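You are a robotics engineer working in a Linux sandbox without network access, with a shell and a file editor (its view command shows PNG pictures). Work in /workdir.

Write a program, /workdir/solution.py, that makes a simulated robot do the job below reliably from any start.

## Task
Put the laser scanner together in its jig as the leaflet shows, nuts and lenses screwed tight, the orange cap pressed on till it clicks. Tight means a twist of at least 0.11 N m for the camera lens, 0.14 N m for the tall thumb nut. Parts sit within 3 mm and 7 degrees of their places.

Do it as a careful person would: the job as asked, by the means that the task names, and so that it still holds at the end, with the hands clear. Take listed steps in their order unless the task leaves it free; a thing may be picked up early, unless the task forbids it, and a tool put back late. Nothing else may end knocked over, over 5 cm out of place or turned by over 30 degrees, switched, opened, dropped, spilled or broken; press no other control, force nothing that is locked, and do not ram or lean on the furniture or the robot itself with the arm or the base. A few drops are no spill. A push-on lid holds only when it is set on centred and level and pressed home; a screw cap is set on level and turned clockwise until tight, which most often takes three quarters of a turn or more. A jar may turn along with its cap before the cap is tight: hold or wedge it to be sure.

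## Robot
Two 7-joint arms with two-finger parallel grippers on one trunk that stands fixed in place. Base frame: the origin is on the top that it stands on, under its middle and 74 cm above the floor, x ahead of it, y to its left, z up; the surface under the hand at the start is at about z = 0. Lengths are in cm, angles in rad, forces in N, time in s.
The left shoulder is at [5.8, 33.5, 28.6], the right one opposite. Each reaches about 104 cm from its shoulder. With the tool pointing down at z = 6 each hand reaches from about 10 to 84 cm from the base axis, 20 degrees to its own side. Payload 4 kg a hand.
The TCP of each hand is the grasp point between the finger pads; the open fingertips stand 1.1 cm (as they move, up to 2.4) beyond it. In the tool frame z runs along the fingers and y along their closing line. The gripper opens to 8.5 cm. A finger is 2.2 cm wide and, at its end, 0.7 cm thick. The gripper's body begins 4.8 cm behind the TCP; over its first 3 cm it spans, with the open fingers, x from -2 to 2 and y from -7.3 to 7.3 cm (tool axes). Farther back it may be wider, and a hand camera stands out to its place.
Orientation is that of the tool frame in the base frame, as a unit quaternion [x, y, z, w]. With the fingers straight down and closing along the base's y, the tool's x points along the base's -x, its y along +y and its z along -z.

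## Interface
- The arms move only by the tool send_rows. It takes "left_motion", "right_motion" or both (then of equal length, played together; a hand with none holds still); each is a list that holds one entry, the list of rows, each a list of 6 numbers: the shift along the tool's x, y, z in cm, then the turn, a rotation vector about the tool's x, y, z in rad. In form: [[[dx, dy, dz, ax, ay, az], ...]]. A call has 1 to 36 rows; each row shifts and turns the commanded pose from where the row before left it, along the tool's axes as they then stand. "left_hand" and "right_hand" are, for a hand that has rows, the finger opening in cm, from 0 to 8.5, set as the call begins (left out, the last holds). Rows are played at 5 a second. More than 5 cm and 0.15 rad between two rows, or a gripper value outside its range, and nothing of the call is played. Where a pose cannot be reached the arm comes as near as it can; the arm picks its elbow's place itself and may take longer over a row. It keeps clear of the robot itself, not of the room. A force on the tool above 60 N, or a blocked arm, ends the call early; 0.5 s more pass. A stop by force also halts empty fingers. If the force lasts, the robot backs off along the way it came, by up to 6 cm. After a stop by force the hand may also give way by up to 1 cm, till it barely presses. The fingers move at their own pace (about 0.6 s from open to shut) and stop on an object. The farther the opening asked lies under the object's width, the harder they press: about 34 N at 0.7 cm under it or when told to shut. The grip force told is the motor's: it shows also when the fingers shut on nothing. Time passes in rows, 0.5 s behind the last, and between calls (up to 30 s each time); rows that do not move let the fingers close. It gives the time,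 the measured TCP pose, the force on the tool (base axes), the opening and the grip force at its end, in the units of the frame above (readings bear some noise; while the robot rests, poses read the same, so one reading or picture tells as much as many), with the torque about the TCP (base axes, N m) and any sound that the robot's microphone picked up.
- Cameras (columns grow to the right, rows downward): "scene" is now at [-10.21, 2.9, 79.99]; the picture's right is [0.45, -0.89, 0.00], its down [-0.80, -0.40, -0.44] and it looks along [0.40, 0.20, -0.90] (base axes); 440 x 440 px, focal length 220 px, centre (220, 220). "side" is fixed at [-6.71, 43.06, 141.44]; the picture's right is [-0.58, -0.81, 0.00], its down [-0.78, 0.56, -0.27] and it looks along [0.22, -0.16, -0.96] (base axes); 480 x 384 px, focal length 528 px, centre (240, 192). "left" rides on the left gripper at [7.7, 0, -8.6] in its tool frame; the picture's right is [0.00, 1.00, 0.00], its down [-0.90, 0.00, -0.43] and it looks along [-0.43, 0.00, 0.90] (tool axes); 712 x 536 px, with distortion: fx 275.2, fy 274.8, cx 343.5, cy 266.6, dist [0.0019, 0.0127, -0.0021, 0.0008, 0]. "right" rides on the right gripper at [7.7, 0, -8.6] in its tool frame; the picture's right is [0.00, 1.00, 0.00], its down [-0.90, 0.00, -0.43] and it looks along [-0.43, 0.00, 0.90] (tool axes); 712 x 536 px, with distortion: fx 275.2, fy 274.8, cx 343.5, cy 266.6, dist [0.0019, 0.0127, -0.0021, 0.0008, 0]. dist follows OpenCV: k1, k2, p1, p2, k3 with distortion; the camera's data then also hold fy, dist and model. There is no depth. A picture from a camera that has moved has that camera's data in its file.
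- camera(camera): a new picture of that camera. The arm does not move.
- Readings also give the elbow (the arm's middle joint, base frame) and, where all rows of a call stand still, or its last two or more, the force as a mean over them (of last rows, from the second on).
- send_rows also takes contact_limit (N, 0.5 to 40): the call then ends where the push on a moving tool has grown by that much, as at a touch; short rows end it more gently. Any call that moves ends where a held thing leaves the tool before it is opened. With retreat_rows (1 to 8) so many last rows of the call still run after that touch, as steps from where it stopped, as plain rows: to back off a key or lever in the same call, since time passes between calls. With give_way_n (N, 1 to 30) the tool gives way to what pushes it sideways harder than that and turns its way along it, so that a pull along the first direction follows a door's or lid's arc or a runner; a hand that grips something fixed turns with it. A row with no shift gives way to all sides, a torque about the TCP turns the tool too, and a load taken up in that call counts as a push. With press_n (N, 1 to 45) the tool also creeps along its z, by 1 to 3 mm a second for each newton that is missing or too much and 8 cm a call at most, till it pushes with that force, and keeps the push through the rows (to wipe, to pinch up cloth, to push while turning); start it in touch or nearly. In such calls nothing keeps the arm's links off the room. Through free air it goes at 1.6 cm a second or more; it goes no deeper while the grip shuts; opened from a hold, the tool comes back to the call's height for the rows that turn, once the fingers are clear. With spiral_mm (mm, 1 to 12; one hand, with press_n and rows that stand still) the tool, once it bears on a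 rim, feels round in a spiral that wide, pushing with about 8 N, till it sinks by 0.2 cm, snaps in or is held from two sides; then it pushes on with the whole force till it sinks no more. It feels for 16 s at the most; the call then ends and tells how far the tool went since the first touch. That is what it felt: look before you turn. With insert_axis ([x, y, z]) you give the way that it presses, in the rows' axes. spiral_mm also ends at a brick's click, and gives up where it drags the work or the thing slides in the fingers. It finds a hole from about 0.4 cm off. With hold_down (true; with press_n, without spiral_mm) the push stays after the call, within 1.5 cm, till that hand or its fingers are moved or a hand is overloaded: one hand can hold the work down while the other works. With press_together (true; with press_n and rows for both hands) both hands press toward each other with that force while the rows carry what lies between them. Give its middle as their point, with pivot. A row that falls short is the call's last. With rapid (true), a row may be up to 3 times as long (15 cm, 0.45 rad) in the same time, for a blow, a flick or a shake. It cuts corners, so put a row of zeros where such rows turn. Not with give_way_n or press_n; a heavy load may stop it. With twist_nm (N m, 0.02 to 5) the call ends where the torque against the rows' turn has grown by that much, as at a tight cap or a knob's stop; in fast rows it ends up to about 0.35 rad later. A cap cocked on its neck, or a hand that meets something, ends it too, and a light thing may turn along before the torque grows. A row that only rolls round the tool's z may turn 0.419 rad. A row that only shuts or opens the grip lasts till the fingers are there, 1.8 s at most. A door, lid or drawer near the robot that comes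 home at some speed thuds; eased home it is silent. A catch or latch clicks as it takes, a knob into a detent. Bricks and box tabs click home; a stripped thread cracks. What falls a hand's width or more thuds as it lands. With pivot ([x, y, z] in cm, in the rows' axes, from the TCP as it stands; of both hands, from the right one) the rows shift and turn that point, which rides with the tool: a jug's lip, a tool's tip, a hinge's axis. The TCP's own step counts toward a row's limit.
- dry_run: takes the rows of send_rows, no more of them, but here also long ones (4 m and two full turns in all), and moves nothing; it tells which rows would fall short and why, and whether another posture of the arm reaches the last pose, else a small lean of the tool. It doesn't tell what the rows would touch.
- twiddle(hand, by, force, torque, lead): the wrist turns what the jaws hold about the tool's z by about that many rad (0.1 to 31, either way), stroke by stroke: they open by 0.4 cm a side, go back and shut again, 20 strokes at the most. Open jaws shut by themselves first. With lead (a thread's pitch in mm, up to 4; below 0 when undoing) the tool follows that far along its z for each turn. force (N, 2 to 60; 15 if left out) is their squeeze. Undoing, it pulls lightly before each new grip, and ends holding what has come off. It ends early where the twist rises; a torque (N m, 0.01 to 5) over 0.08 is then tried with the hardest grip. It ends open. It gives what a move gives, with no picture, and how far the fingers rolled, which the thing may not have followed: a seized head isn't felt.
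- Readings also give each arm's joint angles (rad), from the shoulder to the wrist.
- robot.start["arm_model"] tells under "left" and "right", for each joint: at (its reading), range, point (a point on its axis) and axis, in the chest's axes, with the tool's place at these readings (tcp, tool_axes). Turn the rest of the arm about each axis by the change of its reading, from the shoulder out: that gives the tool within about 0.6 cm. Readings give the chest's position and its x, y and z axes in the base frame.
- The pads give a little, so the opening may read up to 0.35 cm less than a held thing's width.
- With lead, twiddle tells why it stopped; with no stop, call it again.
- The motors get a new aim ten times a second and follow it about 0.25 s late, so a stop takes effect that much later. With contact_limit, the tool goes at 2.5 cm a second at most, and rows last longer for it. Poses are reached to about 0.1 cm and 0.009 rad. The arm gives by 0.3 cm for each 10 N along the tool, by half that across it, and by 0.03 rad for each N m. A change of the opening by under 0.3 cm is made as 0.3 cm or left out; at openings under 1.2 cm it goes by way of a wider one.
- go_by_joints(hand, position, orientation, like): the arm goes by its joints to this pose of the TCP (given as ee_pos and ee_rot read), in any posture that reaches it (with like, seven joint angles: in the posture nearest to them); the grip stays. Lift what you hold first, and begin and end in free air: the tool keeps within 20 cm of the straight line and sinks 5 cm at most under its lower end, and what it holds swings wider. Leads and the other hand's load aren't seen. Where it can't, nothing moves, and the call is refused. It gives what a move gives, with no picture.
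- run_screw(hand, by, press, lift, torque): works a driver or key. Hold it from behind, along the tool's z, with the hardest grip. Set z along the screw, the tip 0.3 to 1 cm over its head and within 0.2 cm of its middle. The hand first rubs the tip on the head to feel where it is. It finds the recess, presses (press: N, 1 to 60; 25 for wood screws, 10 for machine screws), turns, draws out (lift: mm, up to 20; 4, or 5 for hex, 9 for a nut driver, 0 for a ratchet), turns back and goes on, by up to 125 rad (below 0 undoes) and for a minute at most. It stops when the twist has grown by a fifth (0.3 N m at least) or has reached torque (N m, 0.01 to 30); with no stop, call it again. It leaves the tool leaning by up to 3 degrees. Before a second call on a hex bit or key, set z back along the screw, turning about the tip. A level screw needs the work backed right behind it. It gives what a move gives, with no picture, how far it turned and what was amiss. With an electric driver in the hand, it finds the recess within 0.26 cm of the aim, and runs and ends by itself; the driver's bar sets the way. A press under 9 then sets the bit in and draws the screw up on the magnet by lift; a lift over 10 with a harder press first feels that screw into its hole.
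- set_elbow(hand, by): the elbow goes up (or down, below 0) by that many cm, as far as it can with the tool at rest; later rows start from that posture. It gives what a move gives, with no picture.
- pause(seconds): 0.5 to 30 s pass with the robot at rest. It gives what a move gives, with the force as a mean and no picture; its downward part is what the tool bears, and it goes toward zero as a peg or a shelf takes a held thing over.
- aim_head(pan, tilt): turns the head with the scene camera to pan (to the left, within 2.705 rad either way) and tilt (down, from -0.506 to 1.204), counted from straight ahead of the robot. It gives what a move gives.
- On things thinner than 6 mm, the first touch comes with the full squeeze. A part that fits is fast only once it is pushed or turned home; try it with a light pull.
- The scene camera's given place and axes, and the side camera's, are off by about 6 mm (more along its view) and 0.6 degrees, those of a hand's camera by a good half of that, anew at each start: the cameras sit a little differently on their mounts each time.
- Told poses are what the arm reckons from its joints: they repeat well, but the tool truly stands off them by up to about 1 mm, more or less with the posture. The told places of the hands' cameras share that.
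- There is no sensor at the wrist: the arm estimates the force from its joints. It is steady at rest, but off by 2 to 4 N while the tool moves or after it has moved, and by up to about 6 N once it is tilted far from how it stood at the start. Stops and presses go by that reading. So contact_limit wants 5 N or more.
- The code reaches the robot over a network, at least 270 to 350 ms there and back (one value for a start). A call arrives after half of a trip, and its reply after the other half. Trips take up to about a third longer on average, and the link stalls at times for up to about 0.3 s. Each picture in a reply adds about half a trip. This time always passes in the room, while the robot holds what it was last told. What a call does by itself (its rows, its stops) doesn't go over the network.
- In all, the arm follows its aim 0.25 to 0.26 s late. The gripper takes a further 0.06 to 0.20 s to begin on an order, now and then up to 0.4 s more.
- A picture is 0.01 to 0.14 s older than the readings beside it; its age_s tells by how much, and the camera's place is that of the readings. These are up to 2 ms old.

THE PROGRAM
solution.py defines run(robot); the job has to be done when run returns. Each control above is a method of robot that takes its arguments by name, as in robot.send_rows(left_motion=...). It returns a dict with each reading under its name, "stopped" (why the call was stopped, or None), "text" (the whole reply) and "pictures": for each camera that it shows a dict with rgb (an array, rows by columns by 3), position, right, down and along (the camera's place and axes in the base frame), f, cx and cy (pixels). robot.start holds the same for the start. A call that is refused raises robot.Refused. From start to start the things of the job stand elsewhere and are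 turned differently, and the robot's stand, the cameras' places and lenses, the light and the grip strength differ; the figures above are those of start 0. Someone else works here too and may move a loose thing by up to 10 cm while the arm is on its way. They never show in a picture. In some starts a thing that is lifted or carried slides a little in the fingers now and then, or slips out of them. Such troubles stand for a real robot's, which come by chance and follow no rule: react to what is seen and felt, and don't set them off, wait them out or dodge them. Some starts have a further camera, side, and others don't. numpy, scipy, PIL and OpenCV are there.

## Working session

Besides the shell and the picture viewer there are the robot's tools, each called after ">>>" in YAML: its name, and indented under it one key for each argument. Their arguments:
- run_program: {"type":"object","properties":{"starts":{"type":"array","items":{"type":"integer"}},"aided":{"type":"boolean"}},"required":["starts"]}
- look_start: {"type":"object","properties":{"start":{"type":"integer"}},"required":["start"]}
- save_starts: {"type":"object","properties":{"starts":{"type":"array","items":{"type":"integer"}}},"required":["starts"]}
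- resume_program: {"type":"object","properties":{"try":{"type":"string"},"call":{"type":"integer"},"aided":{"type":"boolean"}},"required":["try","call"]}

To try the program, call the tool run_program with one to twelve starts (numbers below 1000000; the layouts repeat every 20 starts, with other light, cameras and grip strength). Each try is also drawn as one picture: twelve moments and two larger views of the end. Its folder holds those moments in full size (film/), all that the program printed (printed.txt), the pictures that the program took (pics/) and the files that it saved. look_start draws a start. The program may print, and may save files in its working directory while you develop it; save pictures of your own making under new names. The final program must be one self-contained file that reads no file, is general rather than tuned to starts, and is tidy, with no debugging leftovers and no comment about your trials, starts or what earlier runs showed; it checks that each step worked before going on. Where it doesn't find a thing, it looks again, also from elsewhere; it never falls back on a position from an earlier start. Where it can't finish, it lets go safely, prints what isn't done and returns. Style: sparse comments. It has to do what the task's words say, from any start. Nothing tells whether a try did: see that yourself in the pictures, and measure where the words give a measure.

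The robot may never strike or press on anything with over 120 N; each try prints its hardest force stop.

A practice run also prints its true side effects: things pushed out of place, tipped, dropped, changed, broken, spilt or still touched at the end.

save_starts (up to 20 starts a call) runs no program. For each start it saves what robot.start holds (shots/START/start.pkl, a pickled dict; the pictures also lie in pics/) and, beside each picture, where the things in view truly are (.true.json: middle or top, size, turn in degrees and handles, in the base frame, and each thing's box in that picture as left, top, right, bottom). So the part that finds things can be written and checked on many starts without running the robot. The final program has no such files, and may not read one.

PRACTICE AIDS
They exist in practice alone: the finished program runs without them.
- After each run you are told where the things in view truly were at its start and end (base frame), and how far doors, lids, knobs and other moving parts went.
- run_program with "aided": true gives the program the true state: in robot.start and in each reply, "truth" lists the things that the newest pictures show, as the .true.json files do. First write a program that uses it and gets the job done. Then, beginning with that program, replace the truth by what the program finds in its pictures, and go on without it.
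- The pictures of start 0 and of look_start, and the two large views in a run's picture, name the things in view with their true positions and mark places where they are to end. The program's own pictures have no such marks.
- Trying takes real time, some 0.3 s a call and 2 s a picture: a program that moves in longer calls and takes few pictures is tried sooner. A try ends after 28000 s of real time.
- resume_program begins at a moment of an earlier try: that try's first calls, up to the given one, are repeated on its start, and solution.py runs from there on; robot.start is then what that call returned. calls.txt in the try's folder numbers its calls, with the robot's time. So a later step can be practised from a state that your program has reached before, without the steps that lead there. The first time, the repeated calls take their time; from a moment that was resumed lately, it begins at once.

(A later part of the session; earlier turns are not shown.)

```bash
cd /workdir && cat src/e_vision.py
```

```text
# ---------------------------------------------------------------- pictures

def lookup(image, u, v, mode=cv2.INTER_LINEAR):
    return cv2.remap(image, np.float32(u), np.float32(v), mode)


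def colour_odds():
    """For each colour code, the log likelihood of each colour against that of a pixel at large."""
    a, b, light = grid(*[1.5 * np.sinh((np.arange(56) - 27.5) / 6.2)] * 2, 3.85 + np.arange(32) / 10)
    density = []
    for a0, b0, slant, length, width, level, scatter in COLOURS.values():
        z = (a - a0 + 1j * (b - b0)) * np.exp(-1j * slant)
        chroma = (1 + ((z.real / length) ** 2 + (z.imag / width) ** 2) / 4) ** -3 / (length * width)
        density.append(chroma * (1 + ((light - level) / scatter) ** 2 / 8) ** -4.5 / scatter)
    anything = 0.3 * density[0] + 0.15 * density[1] + 0.35 * density[2] + 0.2 * np.mean(density, 0) + 2e-4
    return np.float32(np.log(np.array(density) / anything))


ODDS = colour_odds()


def colour_codes(rgb):
    """Code the pixels by colour, with the green mat as the measure of light and cast."""
    r, g, b = sample = np.float32(rgb[:rgb.shape[0] * 2 // 3:4, ::4]).reshape(-1, 3).T
    mat = (g > 1.1 * r) & (g < 1.9 * r) & (g > b) & (g > 60) & (g < 250)
    gain = MAT_RGB / np.median(sample[:, mat], 1) if mat.mean() > 0.03 else np.ones(3)
    r, g, b = np.moveaxis(np.float32(rgb) * np.float32(gain), -1, 0)
    burnt = (rgb[..., 1] > 251) & (rgb[..., 0] > 225)
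    total = r + g + b + 45
    i, j = (np.clip(np.arcsinh(np.where(burnt, white, 100 * (c - g) / total) / 1.5) * 6.2 + 28, 0, 55).astype(np.int32)
            for c, white in zip((r, b), COLOURS["white"]))
    return (i * 56 + j) * 32 + np.clip(np.log(total) * 10 - 38, 0, 31).astype(np.int32)


class View:
    """A picture without distortion. Its camera is at carrier @ mount; calibration refines mount in place."""

    def __init__(self, picture, mount=None, width=None):
        self.f = np.array([picture["f"], picture.get("fy", picture["f"])])
        self.centre = np.array([picture["cx"], picture["cy"]])
        self.rgb = np.ascontiguousarray(picture["rgb"])
        self.clear = np.ones(self.rgb.shape[:2], np.uint8)
        if picture.get("dist") is not None:
            K = np.r_[np.c_[np.diag(self.f), self.centre], [UP]]
            self.rgb, self.clear = (cv2.undistort(a, K, np.asarray(picture["dist"], float)) for a in (self.rgb, self.clear))
        axes = Rotation.from_matrix(np.transpose([picture[k] for k in ("right", "down", "along")])).as_matrix()
        self.mount = np.eye(4) if mount is None else mount
        self.carrier = pose(axes, picture["position"]) @ (np.eye(4) if mount is None else inv(MOUNT))
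        if width is not None:
            for x0, x1, corners in gripper_pieces(width)[:9]:
                self.hide(apply(self.carrier, np.array([(x, y, z) for x in (x0, x1) for y, z in corners])))
        self.clear = cv2.erode(self.clear, np.ones((9, 9), np.uint8), borderValue=0)
        self.codes = colour_codes(self.rgb)

    def silhouette(self, points):
        """The pixels of the convex body with these corners."""
        seen = apply(inv(self.camera), points)
        before, behind = seen[seen[:, 2] > 1], seen[seen[:, 2] <= 1, None]
        cuts = behind + (before - behind) * (1 - behind[..., 2:]) / (before - behind)[..., 2:]
        mask = np.zeros_like(self.clear)
        if len(before):
            corners = np.int32(np.round(self.pixels(np.r_[before, cuts.reshape(-1, 3)])))
            cv2.fillConvexPoly(mask, cv2.convexHull(corners), 1)
        return mask

    def hide(self, points):
        self.clear[self.silhouette(points) > 0] = 0

    @property
    def camera(self):
        return self.carrier @ self.mount

    def pixels(self, seen):
        return seen[..., :2] / np.maximum(seen[..., 2:], 0.5) * self.f + self.centre

    def project(self, points):
        return self.pixels(apply(inv(self.camera), points))

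    def index(self, uv):
        return tuple(np.moveaxis(np.clip(uv[..., ::-1] + 0.5, 0, np.array(self.clear.shape) - 1).astype(int), -1, 0))

    def shows(self, uv):
        return self.clear[self.index(uv)] > 0

    def rays(self, uv):
        return unit(column((uv - self.centre) / self.f, 1.0)) @ self.camera[:3, :3].T

    def explained(self, things):
        """For each pixel, how well it has a colour that the things put there or close by."""
        rows = [np.zeros((0, 4))]
        for thing in things:
            seen, skin = inv(self.camera) @ thing.T, thing.kind.skin
            if self.shows(self.pixels(apply(seen, thing.kind.hull))).any():
                facing = np.sum((inv(seen)[:3, 3] - skin[:, :3]) * skin[:, 3:6], 1) > 0
                rows.append(np.c_[apply(seen, skin[facing, :3]), thing.kind.paint[facing]])
        rows = np.concatenate(rows)
        rows = rows[np.argsort(-rows[:, 2])]
        i, j = self.index(self.pixels(rows[:, :3]))
        paint = np.zeros(np.array(self.codes.shape) // 3 + 1, np.uint8)
        paint[i // 3, j // 3] = rows[:, 3]
        odds = np.zeros(self.codes.shape, np.float32)
        for colour in np.unique(paint)[1:]:
            near = cv2.dilate(np.uint8(paint == colour), np.ones((3, 3))).repeat(3, 0).repeat(3, 1)
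            where = near[:odds.shape[0], :odds.shape[1]] > 0
            odds[where] = np.maximum(odds[where], ODDS[colour, self.codes[where]] + 1)
        return odds


class EdgeMatch:
    """The steps in colour found across the visible edges of a shape in one view."""

    def __init__(self, view, shape, T, reach, others=()):
        self.view, self.shape = view, shape
        seen = inv(view.camera) @ T
        self.eye = inv(seen)[:3, 3]
        edges = shape.edges(self.eye)
        uv = view.pixels(apply(seen, edges[:, :3]))
        tangent = view.pixels(apply(seen, edges[:, :3] + 0.01 * edges[:, 3:])) - uv
        index = np.flatnonzero(view.shows(uv))
        for other, U in [(shape, T), *others]:
            points = apply(inv(U) @ T, edges[index, :3])
            index = index[~other.blocks(points, unit((inv(U) @ view.camera)[:3, 3] - points))]
        self.index, self.points, self.uv = index, edges[index, :3], uv[index]
        along = unit(tangent[index])
        self.normal = along[:, ::-1] * [-1, 1]
        self.scale = view.f[0] / np.maximum(apply(seen, self.points)[:, 2], 1)
        self.length = np.minimum(norm(tangent[index]) * 100 * shape.spacing / 3, 1)
        self.offsets = self.strengths = np.zeros((len(index), 1))
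        if len(index):
            n = int(2 * reach * np.median(self.scale)) + 7
            at = self.uv[:, None] + np.arange(-n, n + 1)[:, None] * 0.5 * self.normal[:, None]
            colours = sum(np.float32(lookup(view.rgb, *np.moveaxis(at + k * along[:, None], -1, 0))) for k in (-1.2, 0, 1.2))
            colours = np.sqrt(colours / 3 + 12)
            step = norm(colours[:, 4:] + colours[:, 3:-1] - colours[:, 1:-3] - colours[:, :-4]) / 2
            a, b, c = step[:, :-2], step[:, 1:-1], step[:, 2:]
            peak = (b >= a) & (b > c) & view.shows(at[:, 3:-3])
            self.offsets = 0.5 * (np.arange(3 - n, n - 2) + peak * 0.5 * (a - c) / np.minimum(a - 2 * b + c, -1e-6))
            self.strengths = peak * b * b / (b * b + 0.25)

    def moved(self, seen, points=None):
        """How many pixels the edges lie across from where they were matched."""
        uv = self.view.pixels(apply(seen, self.points if points is None else points))
        return np.sum((uv - self.uv) * self.normal, -1)

    def targets(self, now, tolerance):
        """For each edge point the likeliest step, and its weight."""
        sigma = np.maximum(tolerance * self.scale, 0.7)[:, None]
        weights = self.strengths * np.exp(-0.5 * ((self.offsets - now[:, None]) / sigma) ** 2)
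        best = np.arange(len(now)), weights.argmax(1)
        return self.offsets[best], weights[best] * self.length


def solve_edges(matches, seen, sigma, spent, reach):
    """The parameters x at which the poses seen(x), one for each match, put the edges on their steps.

    spent + x is held near zero, with the standard deviations sigma.
    """
    x = np.zeros(len(sigma))
    probes = np.r_[[x], 1e-3 * np.eye(len(x))]
    for tolerance in np.geomspace(reach / 1.5, 0.03, 6):
        H, g = np.diag(sigma ** -2.0), -(spent + x) * sigma ** -2.0
        for match, T in zip(matches, seen(x + probes)):
            now = match.moved(T)
            target, weight = match.targets(now[0], tolerance)
            J = (now[1:] - now[0]) * 1e3
            H, g = H + J * weight @ J.T, g + J * weight @ (target - now[0])
        x = x + np.linalg.solve(H, g)
    return x


# ---------------------------------------------------------------- finding things

class Evidence:
    """How much more each pixel of a view looks like a kind's colours than like what is known to be there."""

    def __init__(self, view, kind, known, allowed):
        self.view, self.kind, self.allowed = view, kind, allowed
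        explained = view.explained([thing for thing in known if not thing.kind.name.endswith("board")])
        colours, self.layer = np.unique(kind.colour, return_inverse=True)
        mat = ODDS[:2].max(0)
        odds = [2 * mat if c == 0 else np.maximum(3 * ODDS[c], -2 * np.exp(mat)) if kind.name.endswith("board") else ODDS[c]
                for c in colours]
        self.maps = np.int8([np.tanh((row.take(view.codes) - explained) / 2 + 0.15) * 120 for row in odds]) | 1
        self.maps *= (view.clear > 0) & ((explained == 0) | bool(kind.leans))
        K = np.r_[np.c_[np.diag(view.f), view.centre + 0.5], [UP]]
        self.matrix = np.float32(K @ inv(view.camera)[:3])

    def score(self, T, every=1, bare=True):
        """For each pose the evidence under its bare points, and the share of it that is in sight."""
        T = np.float32(T)
        eye = (np.float32(self.view.camera[:3, 3]) - T[:, :3, 3])[:, None] @ T[:, :3, :3]
        weights = self.kind.weights[(eye[:, 0] @ np.float32(EYES.T)).argmax(1), ::every]
        x, y, z = np.moveaxis(spread(self.matrix @ T, self.kind.points[::every]), -1, 0)
        _, rows, columns = self.maps.shape
        z = np.maximum(z, 0.01)
        u, v = np.clip(x / z, 0, columns - 1).astype(np.int32), np.clip(y / z, 0, rows - 1).astype(np.int32)
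        values = self.maps.take((np.int32(self.layer[::every] * rows) + v) * columns + u) * bare
        return np.array([np.sum(weights * values, 1) * every / 120, np.sum(weights * (values != 0), 1) / (weights.sum(1) + 1e-6)])

    def guesses(self, n, relief):
        """Poses at rest that put some point of the kind on some pixel of that point's colour."""
        kind = self.kind
        likely = np.maximum(self.maps[:, ::2, ::2] / np.float32(120), 0) ** 3
        likely[0] *= kind.colour.min() > 0
        eye, rays = self.view.camera[:3, 3], self.view.rays(2.0 * np.transpose(grid(*map(np.arange, likely.shape[1:])))[:, ::-1])
        ground = eye + rays * (eye[2] - 2) / np.maximum(-rays[:, 2:], 0.01)
        likely *= self.allowed(ground).reshape(likely.shape[1:])
        likely /= np.sqrt(likely.sum((1, 2), keepdims=True) + 20)
        layer, pixel = np.divmod(draw(likely.ravel() + 1e-9, n), len(rays))
        T, rays = kind.orientations(n), rays[pixel]
        odds = kind.weights[((-rays[:, None] @ T[:, :3, :3])[:, 0] @ EYES.T).argmax(1)] + 1e-6
        point = kind.points[(odds * (self.layer == layer[:, None]) * RNG.random(odds.shape)).argmax(1)]
        offset = (T[:, :3, :3] @ point[..., None])[..., 0]
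        T[:, 2, 3] = kind.shape.height / 2 + 0.4
        for _ in range(2):
            reach = (T[:, 2, 3] + offset[:, 2] - eye[2]) / np.minimum(rays[:, 2], -0.1)
            T[:, :2, 3] = (eye + reach[:, None] * rays - offset)[:, :2]
            T = relief.rested(kind, T)
        return T


def distinct(kind, T, scores, places, turns):
    """The best poses at so many places, with up to so many different turns at each."""
    kept, order = [], np.argsort(-scores)
    while len(order) and places:
        here = norm(T[order, :3, 3] - T[order[0], :3, 3]) < 1.2 + kind.shape.radius / 3
        local, order, places = order[here], order[~here], places - 1
        for _ in range(turns):
            if len(local):
                kept.append(local[0])
                local = local[kind.gap(T[local], T[local[0]])[1] > 0.4]
    return T[kept]


FREE, LEVEL = np.array([0.4, 0.4, 0.4, 0.3, 0.3, 0.3]), np.array([0.5, 0.5, 0.005, 1e-4, 1e-4, 0.3])


def refine(things, views, others=(), sigma=FREE, reaches=(0.35, 0.18, 0.08), axes=np.eye(3)):
    """Fit things as one body to the edges in the views, with sigma along the axes.

    Returns the motion that does it, and the lengths of their edges borne out and in sight.
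    """
    frame, motion, spent, pairs = pose(axes, things[0].place), np.eye(4), np.zeros(6), []
    for thing in things:
        hull = apply(thing.T, thing.kind.hull)
        near = [other for other in [*things, *others] if other is not thing
                and other.kind.shape.distance(apply(inv(other.T), hull[::4])).min() < 3]
        pairs += [(view, thing, near) for view in views if view.shows(view.project(hull)).any()]

    def after(step):
        return frame @ nudge(np.eye(4), spent + step) @ inv(frame)

    for reach in reaches:
        matches = [EdgeMatch(view, thing.kind.shape, motion @ thing.T, reach,
                             [(other.kind.shape, motion @ other.T if other in things else other.T) for other in near])
                   for view, thing, near in pairs]
        bodies = [(inv(view.camera), thing.T) for view, thing, _ in pairs]
        step = solve_edges(matches, lambda x: [A @ M @ T for M in [after(x)] for A, T in bodies], sigma, spent, reach)
        motion, spent = after(step), spent + step
    support = [(match.targets(match.moved(A @ motion @ T), 0.03)[1].sum(), match.length.sum())
               for match, (A, T) in zip(matches, bodies)]
    return motion, np.sum(support + [(0, 5)], 0)


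def calibrate(jig, views, mounts):
    """Fit the jig and the hand cameras' mounts together."""
    sigma, spent = np.array([0.5, 0.5, 0.05] + [0.3, 0.3, 0.4, 0.006, 0.006, 0.006] * len(mounts)), 0
    columns = {id(mount): slice(3 + 6 * i, 9 + 6 * i) for i, mount in enumerate(mounts)}

    def seen(x):
        T = jig.T @ flat(x[:, 0], x[:, 1], 0, x[:, 2])
        return [inv(view.carrier @ nudge(view.mount, x[:, columns[id(view.mount)]])) @ T for view in views]

    for reach in (0.8, 0.5, 0.3, 0.12, 0.08):
        step = solve_edges([EdgeMatch(view, jig.kind.shape, jig.T, reach) for view in views], seen, sigma, spent, reach)
        jig.T, spent = jig.T @ flat(step[0], step[1], 0, step[2]), spent + step
        for mount in mounts:
            mount[:] = nudge(mount, step[columns[id(mount)]])


class Judge:
    """Rates poses of a kind by the colours and edges in some views, among the things that are known."""

    def __init__(self, kind, views, known, allowed=lambda places: places[:, 2] < np.inf, resting=True):
        self.kind, self.views, self.known, self.allowed = kind, views, known, allowed
        self.relief = Relief(known if kind.leans and resting else [])
        self.evidence = [Evidence(view, kind, known, allowed) for view in views]
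        self.leeway = 1.6 * (kind.leans and not any("board" in thing.kind.name for thing in known)) if resting else np.inf

    def score(self, T, every=1):
        bare = self.relief.over(spread(T, self.kind.points[::every]), 0.2) > -0.1
        total, sight = sum(evidence.score(T, every, bare) for evidence in self.evidence)
        hull = spread(T, self.kind.hull)
        amiss = np.maximum(-self.relief.over(hull, -0.4).min(-1), self.relief.over(hull, 0.2).min(-1) - self.leeway)
        return total / (sight + 1) - 0.4 * np.maximum(amiss - 0.2, 0) - 10 * ~self.allowed(T[:, :3, 3])

    def fit(self, T, *how):
        """The thing at the best pose near T, with its merit."""
        motion, (borne, length) = refine([Thing(self.kind, T)], self.views, self.known, *how)
        T = motion @ T
        colour = max(self.score(T[None])[0], 0)
        return Thing(self.kind, T, colour ** 0.4 * borne / length * (length / 100) ** 0.15 * self.kind.odds(T))


def climb(judge, T, reaches, places, turns):
    """Shake poses about, keeping those whose colours fit best."""
    kind, scores = judge.kind, judge.score(T, 4)
    levers = np.array([norm(np.delete(kind.hull, k, 1)).max() for k in range(3)])
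    for stage, reach in enumerate(reaches):
        T = distinct(kind, T, scores, places * max(4 - stage // 2, 1), turns + 3)
        steps = RNG.normal(size=(min(1800 // len(T), 50), len(T), 6)) * reach * np.r_[1, 1, 0.4, 1 / levers]
        steps *= (RNG.random(steps.shape) < 0.6) * [1, 1, 1, kind.leans > 0, kind.leans > 0, 1]
        steps[0] = 0
        steps[..., 3:] = (T[:, :3, :3] @ steps[..., 3:, None])[..., 0]
        tries = nudge(np.tile(T, (len(steps), 1, 1)), steps.reshape(-1, 6))
        tries[len(T)::5] = judge.relief.rested(kind, kind.levelled(tries[len(T)::5]))
        scores = judge.score(tries, 3 if reach > 0.16 else 1).reshape(len(steps), -1)
        T, scores = tries[scores.argmax(0) * len(T) + np.arange(len(T))], scores.max(0)
    good = scores > 0.2 * max(scores.max(), 0)
    return list(distinct(kind, T[good], scores[good], places, turns))


def settle(judge, start):
    """Fits near a pose: a free one, and one that rests on a face."""
    kind, found = judge.kind, []
    if kind.leans:
        found.append(judge.fit(start))
        start = found[0].T
    level = min((judge.relief.rested(kind, kind.levelled(start[None]), margin)[0] for margin in (-0.4, 0)),
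                key=lambda T: gap(T, start)[0])
    if gap(level, start)[1] < 0.4 and not judge.leeway:
        found.append(judge.fit(level, LEVEL, (0.35, 0.18, 0.08) if kind.leans else (1.2, 0.5, 0.15)))
        found[-1].merit *= 1.08
    return found


def search(kind, views, known, allowed, places, turns, hints=()):
    """Look for a kind by its colours, then by its edges. Returns candidates with their merits."""
    judge = Judge(kind, views, known, allowed)
    T = np.concatenate([e.guesses((2000 + 1000 * places) // len(views), judge.relief) for e in judge.evidence])
    starts = climb(judge, T, np.geomspace(0.3 + kind.shape.radius / 6, 0.08, 12), places, turns)
    if not kind.leans:
        starts = [T @ turn("z", k * PI / 2) for T in starts for k in range(4)]
    if kind.spin == 4:
        starts += [T @ turn("z", PI / 4) for T in starts[::turns]]
    found = [thing for T in starts + [T for T in hints if allowed(T[None, :3, 3])[0]] for thing in settle(judge, T)]
    for _ in range(2) if found and kind.leans and kind.shape.radius > 5 else ():
        best = max(found, key=lambda thing: thing.merit).T
        for T in climb(judge, best @ turn("z", [0, PI]), np.geomspace(0.7, 0.08, 8), 1, 2):
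            found += settle(judge, T)
    return found


def overlap(a, b):
    return min(p.kind.shape.distance(apply(inv(p.T) @ q.T, 0.9 * q.kind.hull)).min() for p, q in ((a, b), (b, a))) < -0.1


def find(names, views, known, allowed, hints=(), least=0.2):
    """Find the named things, letting them vie for the places."""
    hints = [*hints, *[Thing(KINDS[name], board.T @ T) for board in known if board.kind.name == "casing board"
                       for name, T in HOLDERS.items()]]
    candidates = []
    for kind in map(KINDS.get, dict.fromkeys(names)):
        starts = [hint.T for hint in hints if hint.kind is kind]
        candidates += search(kind, views, known, allowed, names.count(kind.name) + 3, 4 if kind.leans else 1, starts)
    found, names = [], list(names)
    for thing in sorted(candidates, key=lambda thing: -thing.merit):
        if thing.merit > least and thing.kind.name in names and not any(
                overlap(thing, other) or norm(thing.place - other.place) < 1.8 for other in found):
            found.append(thing)
            names.remove(thing.kind.name)
    return found
```

```bash
cd /workdir && cat src/d_parts.py && cat src/a_geometry.py
```

```text
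# ---------------------------------------------------------------- the things

BOTH = (1, -1)
PLATE = 1.38
CAMERA_X, STUD_X, CARD_Y, BATTERY_Y = 7.2, 3.1, 1.84, -1.88

# Red and blue less green in percent, the slant of their scatter, its length and width; log brightness, its scatter.
COLOURS = {
    "mat": (-8.9, -2.0, 0.34, 0.8, 0.3, 6.18, 0.2), "dim mat": (-12.5, -2.8, 0.25, 3.0, 0.7, 5.5, 0.45),
    "white": (-0.9, 0.4, 0.11, 0.5, 0.3, 6.47, 0.24),
    "grey": (-1.5, 2.0, 2.81, 0.6, 0.5, 6.28, 0.2), "steel": (-1.8, 1.4, 0.28, 1.6, 0.6, 6.2, 0.33),
    "case": (-2.4, 1.9, 2.73, 0.9, 0.5, 5.93, 0.34), "shade": (-3.9, 3.4, 2.97, 2.6, 1.9, 5.07, 0.51),
    "black": (-2.1, 2.4, 0.15, 2.5, 1.4, 5.3, 0.45), "hole": (-3.4, 1.9, 0.14, 2.6, 2.2, 4.3, 0.42),
    "navy": (-3.4, 12.3, 1.82, 5.5, 0.8, 5.48, 0.31), "yellow": (6.1, -23.6, 1.76, 6.3, 0.8, 6.21, 0.25),
    "card": (-19.9, -10.6, 0.53, 9.2, 1.4, 5.24, 0.5), "green": (-29.9, -17.4, 0.54, 8.8, 1.2, 5.5, 0.44),
    "teal": (-23.4, 1.4, 3.13, 6.4, 0.7, 5.85, 0.42), "brass": (4.8, -18.2, 1.72, 7.9, 3.5, 5.74, 0.43),
    "orange": (20.3, -12.2, 2.33, 8.0, 1.8, 5.98, 0.3), "violet": (0.0, 29.5, 2.0, 8.5, 2.3, 5.93, 0.2),
    "red": (35.2, -1.1, 3.09, 11.0, 0.9, 5.68, 0.25), "blue": (-9.4, 18.2, 2.13, 6.4, 1.1, 5.99, 0.36)}
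MAT_RGB = np.array([125, 170, 160])

SHAPES = {
    "jig": Shape(2.4, [
        box("grey", 25, 11, 0, PLATE, corner=0.6), box("yellow", 0.73, 4.6, PLATE, 2.37, 10.49),
        *[box("yellow", 0.73, 1.4, PLATE, 2.37, -10.49, 1.6 * b) for b in BOTH],
        *[box("yellow", 3, 0.75, PLATE, 2.37, 7.5 * a, 3.375 * b) for a in BOTH for b in BOTH]], 0.3),
    "optics board": Shape(2.0, [
        box("white", 24, 26, 0, 0.8, corner=0.6), rod("white", 2.76, 0.8, 2.0, 0, 9, 0.4),
        *[rod("white", 2.55, 0.8, 1.46, 7.5 * a, -8.5, 0.4) for a in BOTH]], 0.35),
    "casing board": Shape(1.6, [
        box("white", 24, 26, 0, 0.8, corner=0.6), box("white", 8, 2, 0.8, 1.6, -6, -10, 0.4),
        box("white", 8.6, 1.3, 0.8, 1.6, 5.5, -10, 0.4), *[box("white", 0.8, 5.4, 0.8, 1.6, x, 8.4) for x in (-7, 8)]], 0.35),
    "shell": Shape(5.0, [
        box("case", 20, 5.8, 0, 1.33, wall=0.3), box("shade", 19.8, 5.6, 0.03, 0.3), box("brass", 1.4, 1.1, 0.3, 1.0, -10.7),
        rod("shade", 2.4, 0.3, 1.3, wall=0.26), box("green", 8.35, 1.03, 0.3, 1.18, 0, CARD_Y, 0.28),
        box("teal", 7.58, 1.6, 0.3, 1.11, 0, BATTERY_Y, 0.27),
        *[box("shade", 3.72, 3.72, 0.3, 1.25, CAMERA_X * a, 0, 0.3) for a in BOTH],
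        *[rod("brass", 1.0, 0.3, 2.88, STUD_X * a) for a in BOTH], *[rod("steel", 0.6, 2.88, 5.0, STUD_X * a) for a in BOTH]]),
    "cover": Shape(2.2, [
        box("case", 20, 5.8, 0, 2.2), spot("hole", 1.25, 2.2),
        *[spot("hole", size, 2.2, x * a) for size, x in ((2.36, CAMERA_X), (0.6, STUD_X)) for a in BOTH]]),
    "card": Shape(2.5, [box("card", 7.6, 0.3, 0, 2.5),
                        *[box("black", size, 0.32, 1.2, 2.05, x) for size, x in ((1.15, -2.2), (1.75, 0), (1.15, 2.2))]], 0.2),
    "battery": Shape(2.5, [box("teal", 7, 1, 0, 2.5)], 0.2),
    "laser": Shape(4.2, [rod("red", 1.8, 0, 2.55), rod("brass", 1.22, 2.55, 4.2)], 0.17),
    "camera": Shape(4.2, [box("steel", 3, 3, 0, 2.55), rod("black", 2.3, 2.55, 4.2, wall=0.33)], 0.17),
    "nut": Shape(2.3, [rod("steel", 1.3, 0, 1.15), rod("steel", 2.2, 1.15, 2.3), spot("black", 0.6, 0), spot("black", 0.6, 2.3)], 0.15),
    "ring": Shape(0.9, [rod("blue", 4.2, 0, 0.9, wall=0.86)], 0.17),
    "cap": Shape(1.4, [rod("orange", 2.1, 0, 1.4), spot("violet", 1.12, 1.4)], 0.15),
    "lens": Shape(3.3, [rod("steel", 1.5, 0, 0.82), rod("black", 2.8, 0.82, 3.3), spot("navy", 2.05, 3.3)], 0.17),
}

HOLDERS = {"card": shift(5.5, -10, 1.25), "battery": shift(-6, -10, 1.25)}
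EYES = sphere(120)
FACES = np.array([np.eye(4), turn("x", PI), *[turn("x", PI / 2) @ turn("z", k * PI / 2) for k in range(4)]])


def draw(weights, n):
    """Evenly spread picks in proportion to the weights."""
    total = np.cumsum(weights)
    return np.searchsorted(total, (np.arange(n) + 0.5) / n * total[-1])


class Kind:
    """A shape with its turns that look alike (spin 0: round) and the odds of resting on each face."""

    def __init__(self, name, spin, faces=(1, 0, 0, 0, 0, 0), leans=0.6):
        self.name, self.spin, self.faces, self.leans = name, spin, np.array(faces) / sum(faces), leans
        self.shape = shape = SHAPES[name]
        self.alikes = turn("z", np.linspace(0, 2 * PI, spin or 1, endpoint=False))
        if name == "battery":
            self.alikes = np.r_[self.alikes, self.alikes @ FACES[1]]
        self.skin = skin = shape.surface(0.15)
        self.hull = skin[draw(skin[:, 6] * (1 + 3 * (skin[:, 5] < 0)), int(100 + 30 * shape.radius)), :3]
        self.paint = colour = np.array([list(COLOURS).index(c) for c in shape.colours])[skin[:, 7].astype(int)]
        area = skin[:, 6] * ((skin[:, 5] > -1) | (self.faces[0] < 1))
        chosen = draw(area / np.sqrt(np.bincount(colour, area)[colour]), 360)
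        points, self.colour, normals = skin[chosen, :3], colour[chosen], skin[chosen, 3:6]
        if not leans:
            halo = column(outline(*shape.high[:2] + 0.8, 0, 0.7)[0], shape.low[2])
            points, normals = np.r_[points, halo], np.r_[normals, np.tile(UP, (len(halo), 1))]
            self.colour = np.r_[self.colour, np.zeros(len(halo), int)]
        self.points = np.float32(points)
        self.weights = np.float32([~shape.blocks(points + 0.02 * normals, eye) * np.maximum(normals @ eye, 0) for eye in EYES])
        self.weights /= self.weights.sum(1)[EYES[:, 2] > 0].mean()

    def gap(self, A, B):
        """Distance and angle between poses, where turns that look alike count for nothing."""
        if not self.spin:
            return gap(A, B)[0], np.arccos(np.clip(np.sum(A[..., :3, 2] * B[..., :3, 2], -1), -1, 1))
        return gap(A, B)[0], np.min([gap(A, B @ S)[1] for S in self.alikes], 0)

    def odds(self, T):
        """A discount on lying upside down, for kinds that hardly ever do."""
        return 0.7 if T[2, 2] < -0.7 and not self.faces[1] and len(self.alikes) <= max(self.spin, 1) else 1.0

    def levelled(self, T):
        """Poses turned the short way onto their nearest face."""
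        R = T[:, :3, :3]
        up = R[:, 2]
        face = np.eye(3)[np.abs(up).argmax(1)] * np.sign(up)
        if not self.spin:
            face = np.where(np.abs(up[:, 2:]) > 0.7, UP * np.sign(up), unit(up * [1, 1, 0]))
        axis = np.cross(face, up)
        return pose(R @ rotation(unit(axis) * np.arcsin(np.minimum(norm(axis), 1))[:, None]), T[:, :3, 3])

    def orientations(self, n):
        lean = RNG.uniform(0, self.leans, n) * (RNG.random(n) < 0.4)
        yaws = turn("z", RNG.uniform(0, 2 * PI, (2, n)))
        return yaws[0] @ turn("x", lean) @ yaws[1] @ FACES[RNG.choice(6, n, p=self.faces)]


TUMBLES = (10, 3, 2, 2, 2, 2)
KINDS = {kind.name: kind for kind in [
    Kind("jig", 1, leans=0), Kind("optics board", 1, leans=0), Kind("casing board", 1, leans=0),
    Kind("shell", 1, leans=0.5), Kind("cover", 2, leans=0.3), Kind("card", 2, (3, 0, 1, 0, 1, 0)),
    Kind("battery", 2, (4, 0, 4, 1, 0, 0)), Kind("laser", 0, TUMBLES), Kind("ring", 0), Kind("cap", 0, TUMBLES),
    Kind("lens", 0, TUMBLES), Kind("camera", 4, TUMBLES), Kind("nut", 0, TUMBLES)]}


class Thing:
    def __init__(self, kind, T, merit=1.0):
        self.kind, self.T, self.merit = kind, T, merit

    @property
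    def place(self):
        return self.T[:3, 3]


class Relief:
    """The heights of things over the table."""
    CELL, CORNER, SIZE = 0.2, np.array([-15.0, -90.0]), (520, 1000)

    def __init__(self, things):
        self.heights = np.zeros(self.SIZE, np.float32)
        for thing in things:
            points = apply(thing.T, thing.kind.skin[:, :3])
            np.maximum.at(self.heights.reshape(-1), self.cells(points), np.float32(points[:, 2]))
        self.grown = {}

    def cells(self, points):
        i, j = (np.clip((points[..., k] - self.CORNER[k]) / self.CELL, 0, self.SIZE[k] - 1).astype(int) for k in (0, 1))
        return i * self.SIZE[1] + j

    def over(self, points, margin):
        """The heights of points over the things, widened by the margin (below 0: narrowed)."""
        if margin not in self.grown:
            disc = cv2.getStructuringElement(cv2.MORPH_ELLIPSE, (2 * round(abs(margin) / self.CELL) + 1,) * 2)
            self.grown[margin] = (cv2.dilate if margin > 0 else cv2.erode)(self.heights, disc)
        return points[..., 2] - self.grown[margin].take(self.cells(points))

    def rested(self, kind, T, margin=-0.4):
        return raised(T, -self.over(spread(T, kind.hull), margin).min(-1))
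"""Assemble the laser scanner in its jig. Lengths are in cm, poses are 4x4 matrices."""
import functools
from collections import namedtuple

import cv2
import numpy as np
from scipy.sparse.csgraph import dijkstra
from scipy.spatial.transform import Rotation

PI = np.pi
UP = np.array([0.0, 0.0, 1.0])
RNG = np.random.default_rng(0)
cv2.setNumThreads(1)


class Setback(Exception):
    """A step did not come off and may be tried afresh."""


class Slip(Setback):
    """What was held has left the fingers."""


# ---------------------------------------------------------------- geometry

def norm(v):
    return np.linalg.norm(v, axis=-1)


def unit(v):
    v = np.asarray(v, float)
    return v / np.maximum(norm(v), 1e-9)[..., None]


def wrap(angle):
    return (angle + PI) % (2 * PI) - PI


def pose(R=None, p=(0, 0, 0)):
    R, p = np.eye(3) if R is None else R, np.asarray(p, float)
    T = np.zeros(np.broadcast_shapes(R.shape[:-2], p.shape[:-1]) + (4, 4))
    T[..., :3, :3], T[..., :3, 3], T[..., 3, 3] = R, p, 1
    return T


def shift(x=0.0, y=0.0, z=0.0):
    return pose(p=np.stack(np.broadcast_arrays(x, y, z), -1))


def turn(axis, angle):
    angle = np.asarray(angle, float)
    i, j = (("xyz".index(axis) + k) % 3 for k in (1, 2))
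    T = np.tile(np.eye(4), angle.shape + (1, 1))
    T[..., i, i] = T[..., j, j] = np.cos(angle)
    T[..., j, i], T[..., i, j] = np.sin(angle), -np.sin(angle)
    return T


def inv(T):
    R = np.swapaxes(T[..., :3, :3], -1, -2)
    return pose(R, -(R @ T[..., :3, 3:])[..., 0])


def apply(T, points):
    return points @ np.swapaxes(T[..., :3, :3], -1, -2) + T[..., None, :3, 3]


def spread(poses, points):
    """A fast and coarse apply() for many poses."""
    T = np.float32(poses)
    moved = (T[:, :3, :3].reshape(-1, 3) @ np.float32(points).T).reshape(len(T), 3, len(points)) + T[:, :3, 3:]
    return np.swapaxes(moved, 1, 2)


def rotation(vector):
    return Rotation.from_rotvec(vector).as_matrix()


def rotvec(R):
    return Rotation.from_matrix(R[..., :3, :3]).as_rotvec()


def nudge(T, step):
    """Shift T by step[:3] and turn it about its own origin by step[3:], in base axes."""
    return pose(rotation(step[..., 3:]) @ T[..., :3, :3], T[..., :3, 3] + step[..., :3])


def raised(T, height):
    return shift(z=height) @ T


def gap(A, B):
    """Distance and angle between two poses."""
    trace = np.sum(A[..., :3, :3] * B[..., :3, :3], (-1, -2))
    return norm(A[..., :3, 3] - B[..., :3, 3]), np.arccos(np.clip((trace - 1) / 2, -1, 1))


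def yaw_of(T):
    return np.arctan2(T[..., 1, 0], T[..., 0, 0])


def tilt_of(T):
    return np.arccos(np.clip(T[..., 2, 2], -1, 1))


def flat(x, y, z, yaw):
    return shift(x, y, z) @ turn("z", yaw)


def line(A, B, step=4.0, angle=0.13):
    """Poses on the straight way from A (left out) to B."""
    way = np.r_[B[:3, 3] - A[:3, 3], rotvec(B @ inv(A))]
    n = int(max(norm(way[:3]) / step, norm(way[3:]) / angle)) + 1
    return nudge(A, np.arange(1, n + 1)[:, None] / n * way)


def grid(*axes):
    return [a.ravel() for a in np.meshgrid(*axes, indexing="ij")]
```

```bash
cd /workdir && cat src/g_plan.py
```

```text
# ---------------------------------------------------------------- planning

class Grip:
    """The tool poses, in a kind's frame, at which the pads close on a patch of two opposite sides."""

    def __init__(self, name, width, span, z0, z1, azimuth=0.0):
        self.kind, self.width, self.axes = KINDS[name], width, turn("z", azimuth)
        leans = np.arange(-180, 180, 7.5) if self.kind.faces[0] < 1 else np.arange(-45, 46, 7.5)
        lean, across, depth = grid(np.radians(leans), np.arange(-3, 4) * 0.28, np.arange(-0.3, 1.5, 0.13))
        tip, middle = fingertip(width), self.axes @ shift(z=(z0 + z1 - self.kind.shape.height) / 2)
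        tools = middle @ turn("y", lean) @ DOWN @ shift(across, 0, depth - tip)

        def on_pad(points):
            x, _, z = np.moveaxis(spread(inv(tools), points), -1, 0)
            return x, z, np.minimum(1.1 - np.abs(x), tip - z)

        u, v = grid(np.linspace(-span, span, 7 if span else 1), np.linspace(z0 - z1, z1 - z0, 17) / 2)
        x, z, bite = on_pad(apply(middle, np.c_[u, 0 * u, v]))
        extent = np.hypot(*[np.maximum(np.where(bite > 0.1, a, -9).max(1) - np.where(bite > 0.1, a, 9).min(1), 0) for a in (x, z)])
        wider = self.kind.hull[np.abs(self.kind.hull @ self.axes[:3, 1]) > width / 2 + 0.1]
        good = (extent > 0.45) & (bite.max(1) > 0.3) & (on_pad(wider)[2] < -0.2).all(1)
        self.tools, self.lean, self.across = tools[good], lean[good], across[good]
        self.cost = 0.6 / extent[good] + 0.3 / bite.max(1)[good] + 0.15 * np.abs(self.across)
        self.tips = self.tools[:, 2, 3] - tip + self.kind.shape.height / 2
        self.turns = self.kind.alikes if self.kind.spin else turn("z", np.arange(24) * PI / 12)

    def rests(self):
        """The faces that the kind can be set down on with the jaws level, with the holds that allow it and their costs."""
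        found = []
        for T in self.axes @ turn("y", np.arange(4) * PI / 2) @ inv(self.axes):
            face = raised(T, -apply(T, self.kind.skin[:, :3])[:, 2].min())
            tools = face @ self.tools
            cost = self.cost + 3 * self.overhang(tools) + tilt_of(tools @ DOWN) ** 2 + tilt_of(face)
            cost += finger_cost(raised(tools, np.minimum(self.overhang(tools), 0.55)), self.width, self.width + 1.4, FLAT)
            if face[2, 3] < 2.6:
                found.append((face, self.tools[np.isfinite(cost)], cost[np.isfinite(cost)]))
        return found

    def overhang(self, tools):
        """By how much these tool poses have to be raised for the fingertips to clear the table."""
        return np.maximum(0.15 - spread(tools, hand_points(self.width + 1.4)[0])[..., 2].min(-1), 0)


def rank(T):
    """0 for upright, 1 for lying and 2 for upside down."""
    return round(tilt_of(T) / (PI / 2))


GRIPS = [
    Grip("shell", 5.8, 1.6, 0, 1.33), Grip("shell", 5.8, 1.6, 0, 1.33, PI), Grip("cover", 5.8, 1.6, 0, 2.2),
    Grip("card", 0.3, 1.6, 0.8, 2.5), Grip("card", 7.6, 0.15, 0, 2.5, PI / 2),
    Grip("battery", 1.0, 1.6, 0.4, 2.5), Grip("battery", 7.0, 0.5, 0, 2.5, PI / 2),
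    Grip("laser", 1.22, 0, 2.55, 4.2), Grip("laser", 1.8, 0, 0, 2.55), Grip("camera", 3.0, 1.5, 0, 2.55),
    Grip("nut", 2.2, 0, 1.15, 2.3), Grip("ring", 4.2, 0, 0, 0.9), Grip("cap", 2.1, 0, 0, 1.4), Grip("lens", 2.8, 0, 0.82, 3.3)]

# Thread length and pitch, the torque to ask for, and how high over the part's foot the fingers sweep clear.
Thread = namedtuple("Thread", "length pitch torque tips")
THREADS = {"nut": Thread(0.7, 0.1, 0.28, 1.25), "lens": Thread(0.35, 0.125, 0.24, 2.1)}

Move = namedtuple("Move", "cost arm grip hold pick play outcome")
Stance = namedtuple("Stance", "tool q")
RELEASE, STANDOFF = 0.8, 6.0
FLAT = Relief([])


def finger_cost(tools, width, opening, relief):
    """The cost of how near the gripper comes to the things; infinite where it would touch them."""
    cost, index = np.full(len(tools), np.inf), np.flatnonzero(tools[:, 2, 2] < -0.5)
    (shut, _), (wide, body) = hand_points(width), hand_points(min(opening, 8.5))
    fingers = np.r_[shut, wide]
    for points, margin, least in ((shut[shut[:, 2] > fingertip(width) - 0.01], 0.2, 0.09), (fingers, 0.2, 0.09), (body, 0.6, 0.5)):
        if len(index):
            over = np.concatenate([relief.over(spread(part, points), margin).min(-1)
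                                   for part in np.array_split(tools[index], len(index) // 500 + 1)])
            cost[index] = np.where(over > least, 0.06 / np.clip(over, 0.01, 0.4) if points is not body else
                                   cost[index] + 0.5 / np.clip(over, 0.01, 2), np.inf)
            index = index[over > least]
    for margin in (0.4, 0.8) if len(index) else ():
        cost[index] += 0.35 * (relief.over(spread(tools[index], fingers[::3]), margin).min(-1) < 0.05)
    return cost


class Planner:
    """Works out postures, ways and grasps among the things that are known."""

    def __init__(self, arms):
        self.arms, self.room, self.fixed, self.placed, self.loose = arms, None, [], [], []

    def things(self, *without):
        return [thing for thing in self.fixed + self.placed + self.loose if thing not in without]

    def other(self, arm):
        return next(other for other in self.arms if other is not arm)

    def clearance(self, arm, q, tools, hand, obstacles):
        """How far postures, with the hand's balls, keep from the room, the table, the pillars and the obstacles."""
        points = np.concatenate([limbs(arm.side, q), apply(tools, hand[:, :3])], 1)
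        count = points.shape[1] - len(hand)
        distance = np.minimum(self.room.distance(points), to_segment(points, PILLARS[self.other(arm).side]) - 5)
        distance[:, 6:] = np.minimum(distance[:, 6:], to_segment(points[:, 6:], PILLARS[arm.side]) - 6)
        distance[:, :count] = np.minimum(distance[:, :count], points[:, :count, 2] - 3)
        for *centre, radius in obstacles:
            distance = np.minimum(distance, norm(points - centre) - radius - 2)
        return (distance - np.r_[np.full(count, 4.8), hand[:, 3]]).min(1)

    def postures(self, arm, tools, width, obstacles=None):
        """For each row of tool poses the best postures of one swivel, and their cost. The other arm counts as parked."""
        obstacles = self.other(arm).parked if obstacles is None else obstacles
        best, cost = np.zeros(tools.shape[:2] + (7,)), np.full(len(tools), np.inf)
        for swivel in (0, 0.35, -0.35, 0.7, -0.7):
            index = np.flatnonzero(cost > 0.6 + abs(swivel))
            q = inverse(arm.side, tools[index], swivel)
            good = (slack(q) > 0).all(1) & (np.ptp(q, axis=1).max(-1) < 1.5)
            index, q = index[good], q[good]
            if len(index):
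                free = self.clearance(arm, q.reshape(-1, 7), tools[index].reshape(-1, 4, 4), hand_balls(width), obstacles).reshape(len(q), -1)
                new = (1.2 * abs(swivel) + 2 * np.maximum(0.3 - slack(q), 0) + 0.05 * q[..., 6] ** 2 + 0.25 * np.maximum(5 - free, 0)
                       + 3 * np.maximum(0.3 - np.abs(q[..., 5]), 0) * np.abs(q[..., 4]) + np.where(free > 0.8, 0, np.inf)).max(1)
                better = new < cost[index]
                best[index[better]], cost[index[better]] = q[better], new[better]
        return best, cost

    def accesses(self, arm, tools, width):
        """Postures and costs for tool poses that are also to be left backwards and upwards."""
        q, cost = self.postures(arm, np.stack([tools, tools @ shift(z=-STANDOFF), raised(tools, STANDOFF / 2),
                                               raised(tools, STANDOFF + 1)], 1), width)
        return q[:, 0], cost

    def route(self, arm, goal):
        """Straight up, over by the joints, straight down. Returns the stances from the first top to the last."""
        relief, obstacles, hand = Relief(self.things()), self.other(arm).balls(), hand_balls(arm.width)
        points = np.concatenate(hand_points(round(arm.width, 1)))[::3]
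        if arm.held:
            load = apply(arm.held.T, arm.held.kind.hull)
            points, hand = np.r_[points, load], np.r_[hand, column(load[::8], 0.5)]

        def margins(q, tools):
            return self.clearance(arm, q, tools, hand, obstacles), relief.over(spread(tools, points), 1.6).min(-1), slack(q)

        nodes, lifts = [], []
        for tool, q in Stance(arm.aim, arm.q), goal:
            tools = raised(tool, np.arange(0, 25, 1.5))
            q = np.r_[[q], follow(arm.side, q, tools[1:])]
            room, over, ease = margins(q, tools)
            safe = np.cumprod((room > min(0.5, room[0] - 0.2)) & (ease > min(-0.04, ease[0] - 0.02))) * (over > 2.3)
            index = np.flatnonzero(safe)[::2]
            nodes += map(Stance, tools[index], q[index])
            lifts.append(index * 1.5)
        starts, ends = np.arange(len(lifts[0])), len(lifts[0]) + np.arange(len(lifts[1]))
        verdicts = {}
        for scatter in (0, 0.25, 0.5, 0.9) if len(starts) and len(ends) else ():
            if scatter:
                a, b = (np.array([nodes[i].q for i in RNG.choice(group, 300)]) for group in (starts, ends))
                q = a + (b - a) * RNG.uniform(-0.5, 1.5, (300, 1)).clip(0, 1) + RNG.normal(0, scatter, (300, 7)) * [1, 0.5, 1, 1, 1, 1, 1]
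                tools = forward(arm.side, q)[7]
                room, over, ease = margins(q, tools)
                good = (room > 2.5) & (over > 3) & (ease > 0.05) & (tools[:, 2, 2] < -0.3)
                nodes += list(map(Stance, tools[good], q[good]))[:50]
            q = np.array([node.q for node in nodes])
            graph = np.zeros((len(q) + 2,) * 2)
            graph[2:, 2:] = 1 + 3 * np.abs(q[:, None] - q).max(-1) + norm(q[:, None] - q)
            graph[0, 2 + starts], graph[2 + ends, 1] = 0.1 + 0.15 * lifts[0], 0.1 + 0.15 * lifts[1]
            for _ in range(120):
                for (i, j), free in verdicts.items():
                    graph[2 + i, 2 + j] *= free
                before, way = dijkstra(graph, indices=0, return_predecessors=True)[1], []
                while before[way[0] + 2 if way else 1] > 0:
                    way.insert(0, before[way[0] + 2 if way else 1] - 2)
                for i, j in set(zip(way, way[1:])) - set(verdicts):
                    path = np.linspace(q[i], q[j], 4 + int(15 * np.abs(q[j] - q[i]).max()))
                    room, over, _ = margins(path, forward(arm.side, path)[7])
                    verdicts[i, j] = over.min() > 2 and room.min() > min(2, room[0] - 0.2, room[-1] - 0.2)
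                if not way:
                    break
                if all(verdicts[leg] for leg in zip(way, way[1:])):
                    legs = np.concatenate([np.linspace(q[i], q[j], int(np.abs(q[j] - q[i])[:6].max() / 1.2) + 2)[1:]
                                           for i, j in zip(way, way[1:])])[:-1]
                    return [nodes[way[0]], *map(Stance, forward(arm.side, legs)[7], legs), nodes[way[-1]]]
        raise Setback(f"there is no free way for the {arm.side} arm")

    def parking(self, arm):
        """A stance at the arm's own side of the table."""
        x, y, z, yaw = grid([14, 22, 30, 36], np.arange(36, 70, 4), [22, 28], PI + np.arange(-3, 4) * 0.5)
        tools = flat(x, y * SIDES[arm.side], z, yaw) @ DOWN
        q, cost = self.postures(arm, tools[:, None], 8.5, [])
        best = (cost - 0.06 * np.minimum(y, 56) + 0.01 * x).argmin()
        return Stance(tools[best], q[best, 0])

    def vantage(self, arm, aim, eyes, yaw=None):
        """The cost and the stances of one tool orientation that put the camera at these places around the aim."""
        yaws, pitch, roll, scale = grid(np.arange(16) * PI / 8, [0, 0.3, -0.3, 0.55, -0.55], [0, 0.3, -0.3, 0.55, -0.55], [1, 1.3])
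        R = (turn("z", yaws) @ DOWN @ turn("y", pitch) @ turn("x", roll))[:, None, :3, :3]
        offsets = scale[:, None, None] * np.multiply(eyes, [1, 1, -1]) - MOUNT[:3, 3]
        tools = pose(R, aim + (R @ offsets[..., None])[..., 0])
        q, cost = self.postures(arm, tools, 8.5)
        over = Relief(self.things()).over(spread(tools.reshape(-1, 4, 4), np.concatenate(hand_points(8.5))[::4]), 1.6)
        cost[(over.reshape(len(R), -1).min(1) < 2.5) | (tools[..., 2, 3].min(1) < 8.5)] = np.inf
        cost += 0.25 * np.abs(q[:, 0] - arm.q).max(1) + 1.5 * np.hypot(pitch, roll) + 4 * (scale - 1) + RNG.uniform(0, 0.15, len(R))
        best = (cost + (0 if yaw is None else 2 * np.abs(wrap(yaws - yaw)))).argmin()
        return cost[best], list(map(Stance, tools[best], q[best]))

    def reaches(self, arms, grip, holds, frames, opening, relief):
        """For each arm the costs and postures of the holds (rows) on a thing in each of the frames (columns)."""
        tools = frames @ holds[:, None]
        fingers = finger_cost(tools.reshape(-1, 4, 4), grip.width, opening, relief).reshape(tools.shape[:2])
        leans = np.unique(holds[:, :3, 2].round(3) + 0, axis=0, return_inverse=True)[1].ravel()
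        rows, columns = np.nonzero(np.isfinite(fingers))
        _, sample, group = np.unique(leans[rows] * len(frames) + columns, return_index=True, return_inverse=True)
        for arm in arms:
            q, cost = np.zeros(fingers.shape + (7,)), fingers.copy()
            postures, strain = self.accesses(arm, tools[rows[sample], columns[sample]], opening)
            q[rows, columns] = postures[group]
            cost[rows, columns] += (strain + RNG.uniform(0, 0.1, len(strain)))[group]
            yield cost, Stance(tools, q)

    def seatings(self, kind, seat):
        """For each grip and arm the holds with which the kind can be put in its seat, and their costs."""
        relief, found = Relief(self.fixed + self.placed), []
        for grip in (grip for grip in GRIPS if grip.kind is kind):
            fit = np.abs(grip.lean) < 0.55
            if kind.name in (*THREADS, "cap"):
                fit = (grip.lean == 0) & (grip.across == 0) & (grip.tips > (THREADS[kind.name].tips if kind.name in THREADS else 0.4))
            holds, cost = grip.tools[fit], (grip.cost + 2 * np.abs(grip.lean) + 0.5 * np.abs(grip.across) + 1.5 * (grip.width > 6))[fit]
            frames = seat @ grip.turns[grip.turns[:, 2, 2] > 0][::1 if kind.spin else 2]
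            for arm, (strain, _) in zip(self.arms, self.reaches(self.arms, grip, holds, frames, grip.width + RELEASE, relief)):
                total = cost + strain.min(1)
                if np.isfinite(total).any():
                    found.append((grip, [arm], holds[np.isfinite(total)], total[np.isfinite(total)]))
        return found

    def picks(self, thing, grip, arms, holds, costs, play, relief):
        """For each arm and lean the best move that picks the thing up with one of the holds."""
        frames, moves = thing.T @ grip.turns, {}
        if not thing.kind.spin:
            frames = thing.T @ turn("z", np.arctan2(thing.T[2, 1], thing.T[2, 0])) @ grip.turns
            frames = frames[np.abs(frames[:, 2, 1]) < 0.3]
        for arm, (strain, picks) in zip(arms, self.reaches(arms, grip, holds, frames, grip.width + play, relief)):
            total = costs[:, None] + strain + tilt_of(picks.tool @ DOWN) ** 2 + np.abs(frames[:, 2, 1])
            total += 0.6 * (frames[:, :3, 2] @ thing.T[:3, 2] < 0) + 0.3 * arm.is_parked
            for row in np.argsort(total.min(1))[:np.isfinite(total).any(1).sum()]:
                best = row, total[row].argmin()
                moves.setdefault((arm, *holds[row, :3, 2].round(3)),
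                                 Move(total[best], arm, grip, holds[row], Stance(picks.tool[best], picks.q[best]), play, None))
        return list(moves.values())

    def spot(self, arm, grip, hold, face, start, relief, takers):
        """The cost and stance of the best place in the open to set a thing down, within the takers' reach."""
        room, count = self.room, 2500
        goals = flat(RNG.uniform(10, room.far - 20, count), RNG.uniform(room.right + 9, room.left - 12, count), 0,
                     RNG.uniform(-PI, PI, count)) @ face
        hull = spread(goals, grip.kind.hull[::3]) * [1, 1, 0]
        crowding = sum(relief.over(hull, margin).min(-1) < -0.05 for margin in (1.6, 3.0, 5.0))
        ranges = [norm((goals[:, :3, 3] - shoulder(taker.side))[:, :2]) for taker in takers]
        cost = (0.7 * crowding + 0.015 * norm(goals[:, :3, 3] - start) + 0.15 * np.abs(np.clip(goals[:, 0, 3], 24, room.far - 32) - goals[:, 0, 3])
                + 0.15 * np.maximum(np.abs(np.array(ranges) - 52) - 10, 0).min(0))
        index = np.argsort(cost)
        index = index[((crowding < 3) & room.is_bare(hull).all(-1))[index]][:250]
        tools = raised(goals[index] @ hold, grip.overhang((face @ hold)[None])[0])
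        q, strain = self.accesses(arm, tools, grip.width + 1.4)
        cost = cost[index] + strain + finger_cost(tools, grip.width, grip.width + 1.4, relief)
        if not np.isfinite(cost).any():
            return np.inf, None
        return cost.min(), Stance(tools[cost.argmin()], q[cost.argmin()])

    def detours(self, thing, relief, play, takers, worst):
        """Moves that set the thing down in the open, on a face of that rank or better."""
        moves = []
        for grip in (grip for grip in GRIPS if grip.kind is thing.kind):
            for face, holds, costs in grip.rests:
                if rank(face) <= min(worst, rank(thing.T)):
                    moves += [(move, face) for move in self.picks(thing, grip, self.arms, holds, costs, play, relief)]
        for move, face in sorted(moves, key=lambda pair: pair[0].cost)[:6]:
            _, stance = self.spot(move.arm, move.grip, move.hold, face, thing.place, relief, takers)
            if stance:
                yield move._replace(outcome=stance)

    def plan(self, thing, seat):
        """The first move on the way to the seat: straight there, or by way of the table."""
        relief, seatings = Relief(self.things(thing)), self.seatings(thing.kind, seat)
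        takers = [arms[0] for _, arms, _, _ in seatings]

        def first(thing, stops, play):
            if not stops:
                moves = [move for way in seatings for move in self.picks(thing, *way, play, relief)]
                return min(moves, key=lambda move: move.cost, default=None)
            for move in self.detours(thing, relief, play, takers, stops - 1):
                if first(Thing(thing.kind, FLAT.rested(thing.kind, (move.outcome.tool @ inv(move.hold))[None])[0]), stops - 1, 1.4):
                    return move

        for stops, play in ((0, 1.4), (0, 0.8), (1, 1.4), (1, 0.8), (2, 1.4), (2, 0.8), (3, 0.8)) if seatings else ():
            move = first(thing, stops, play)
            if move:
                return move
```

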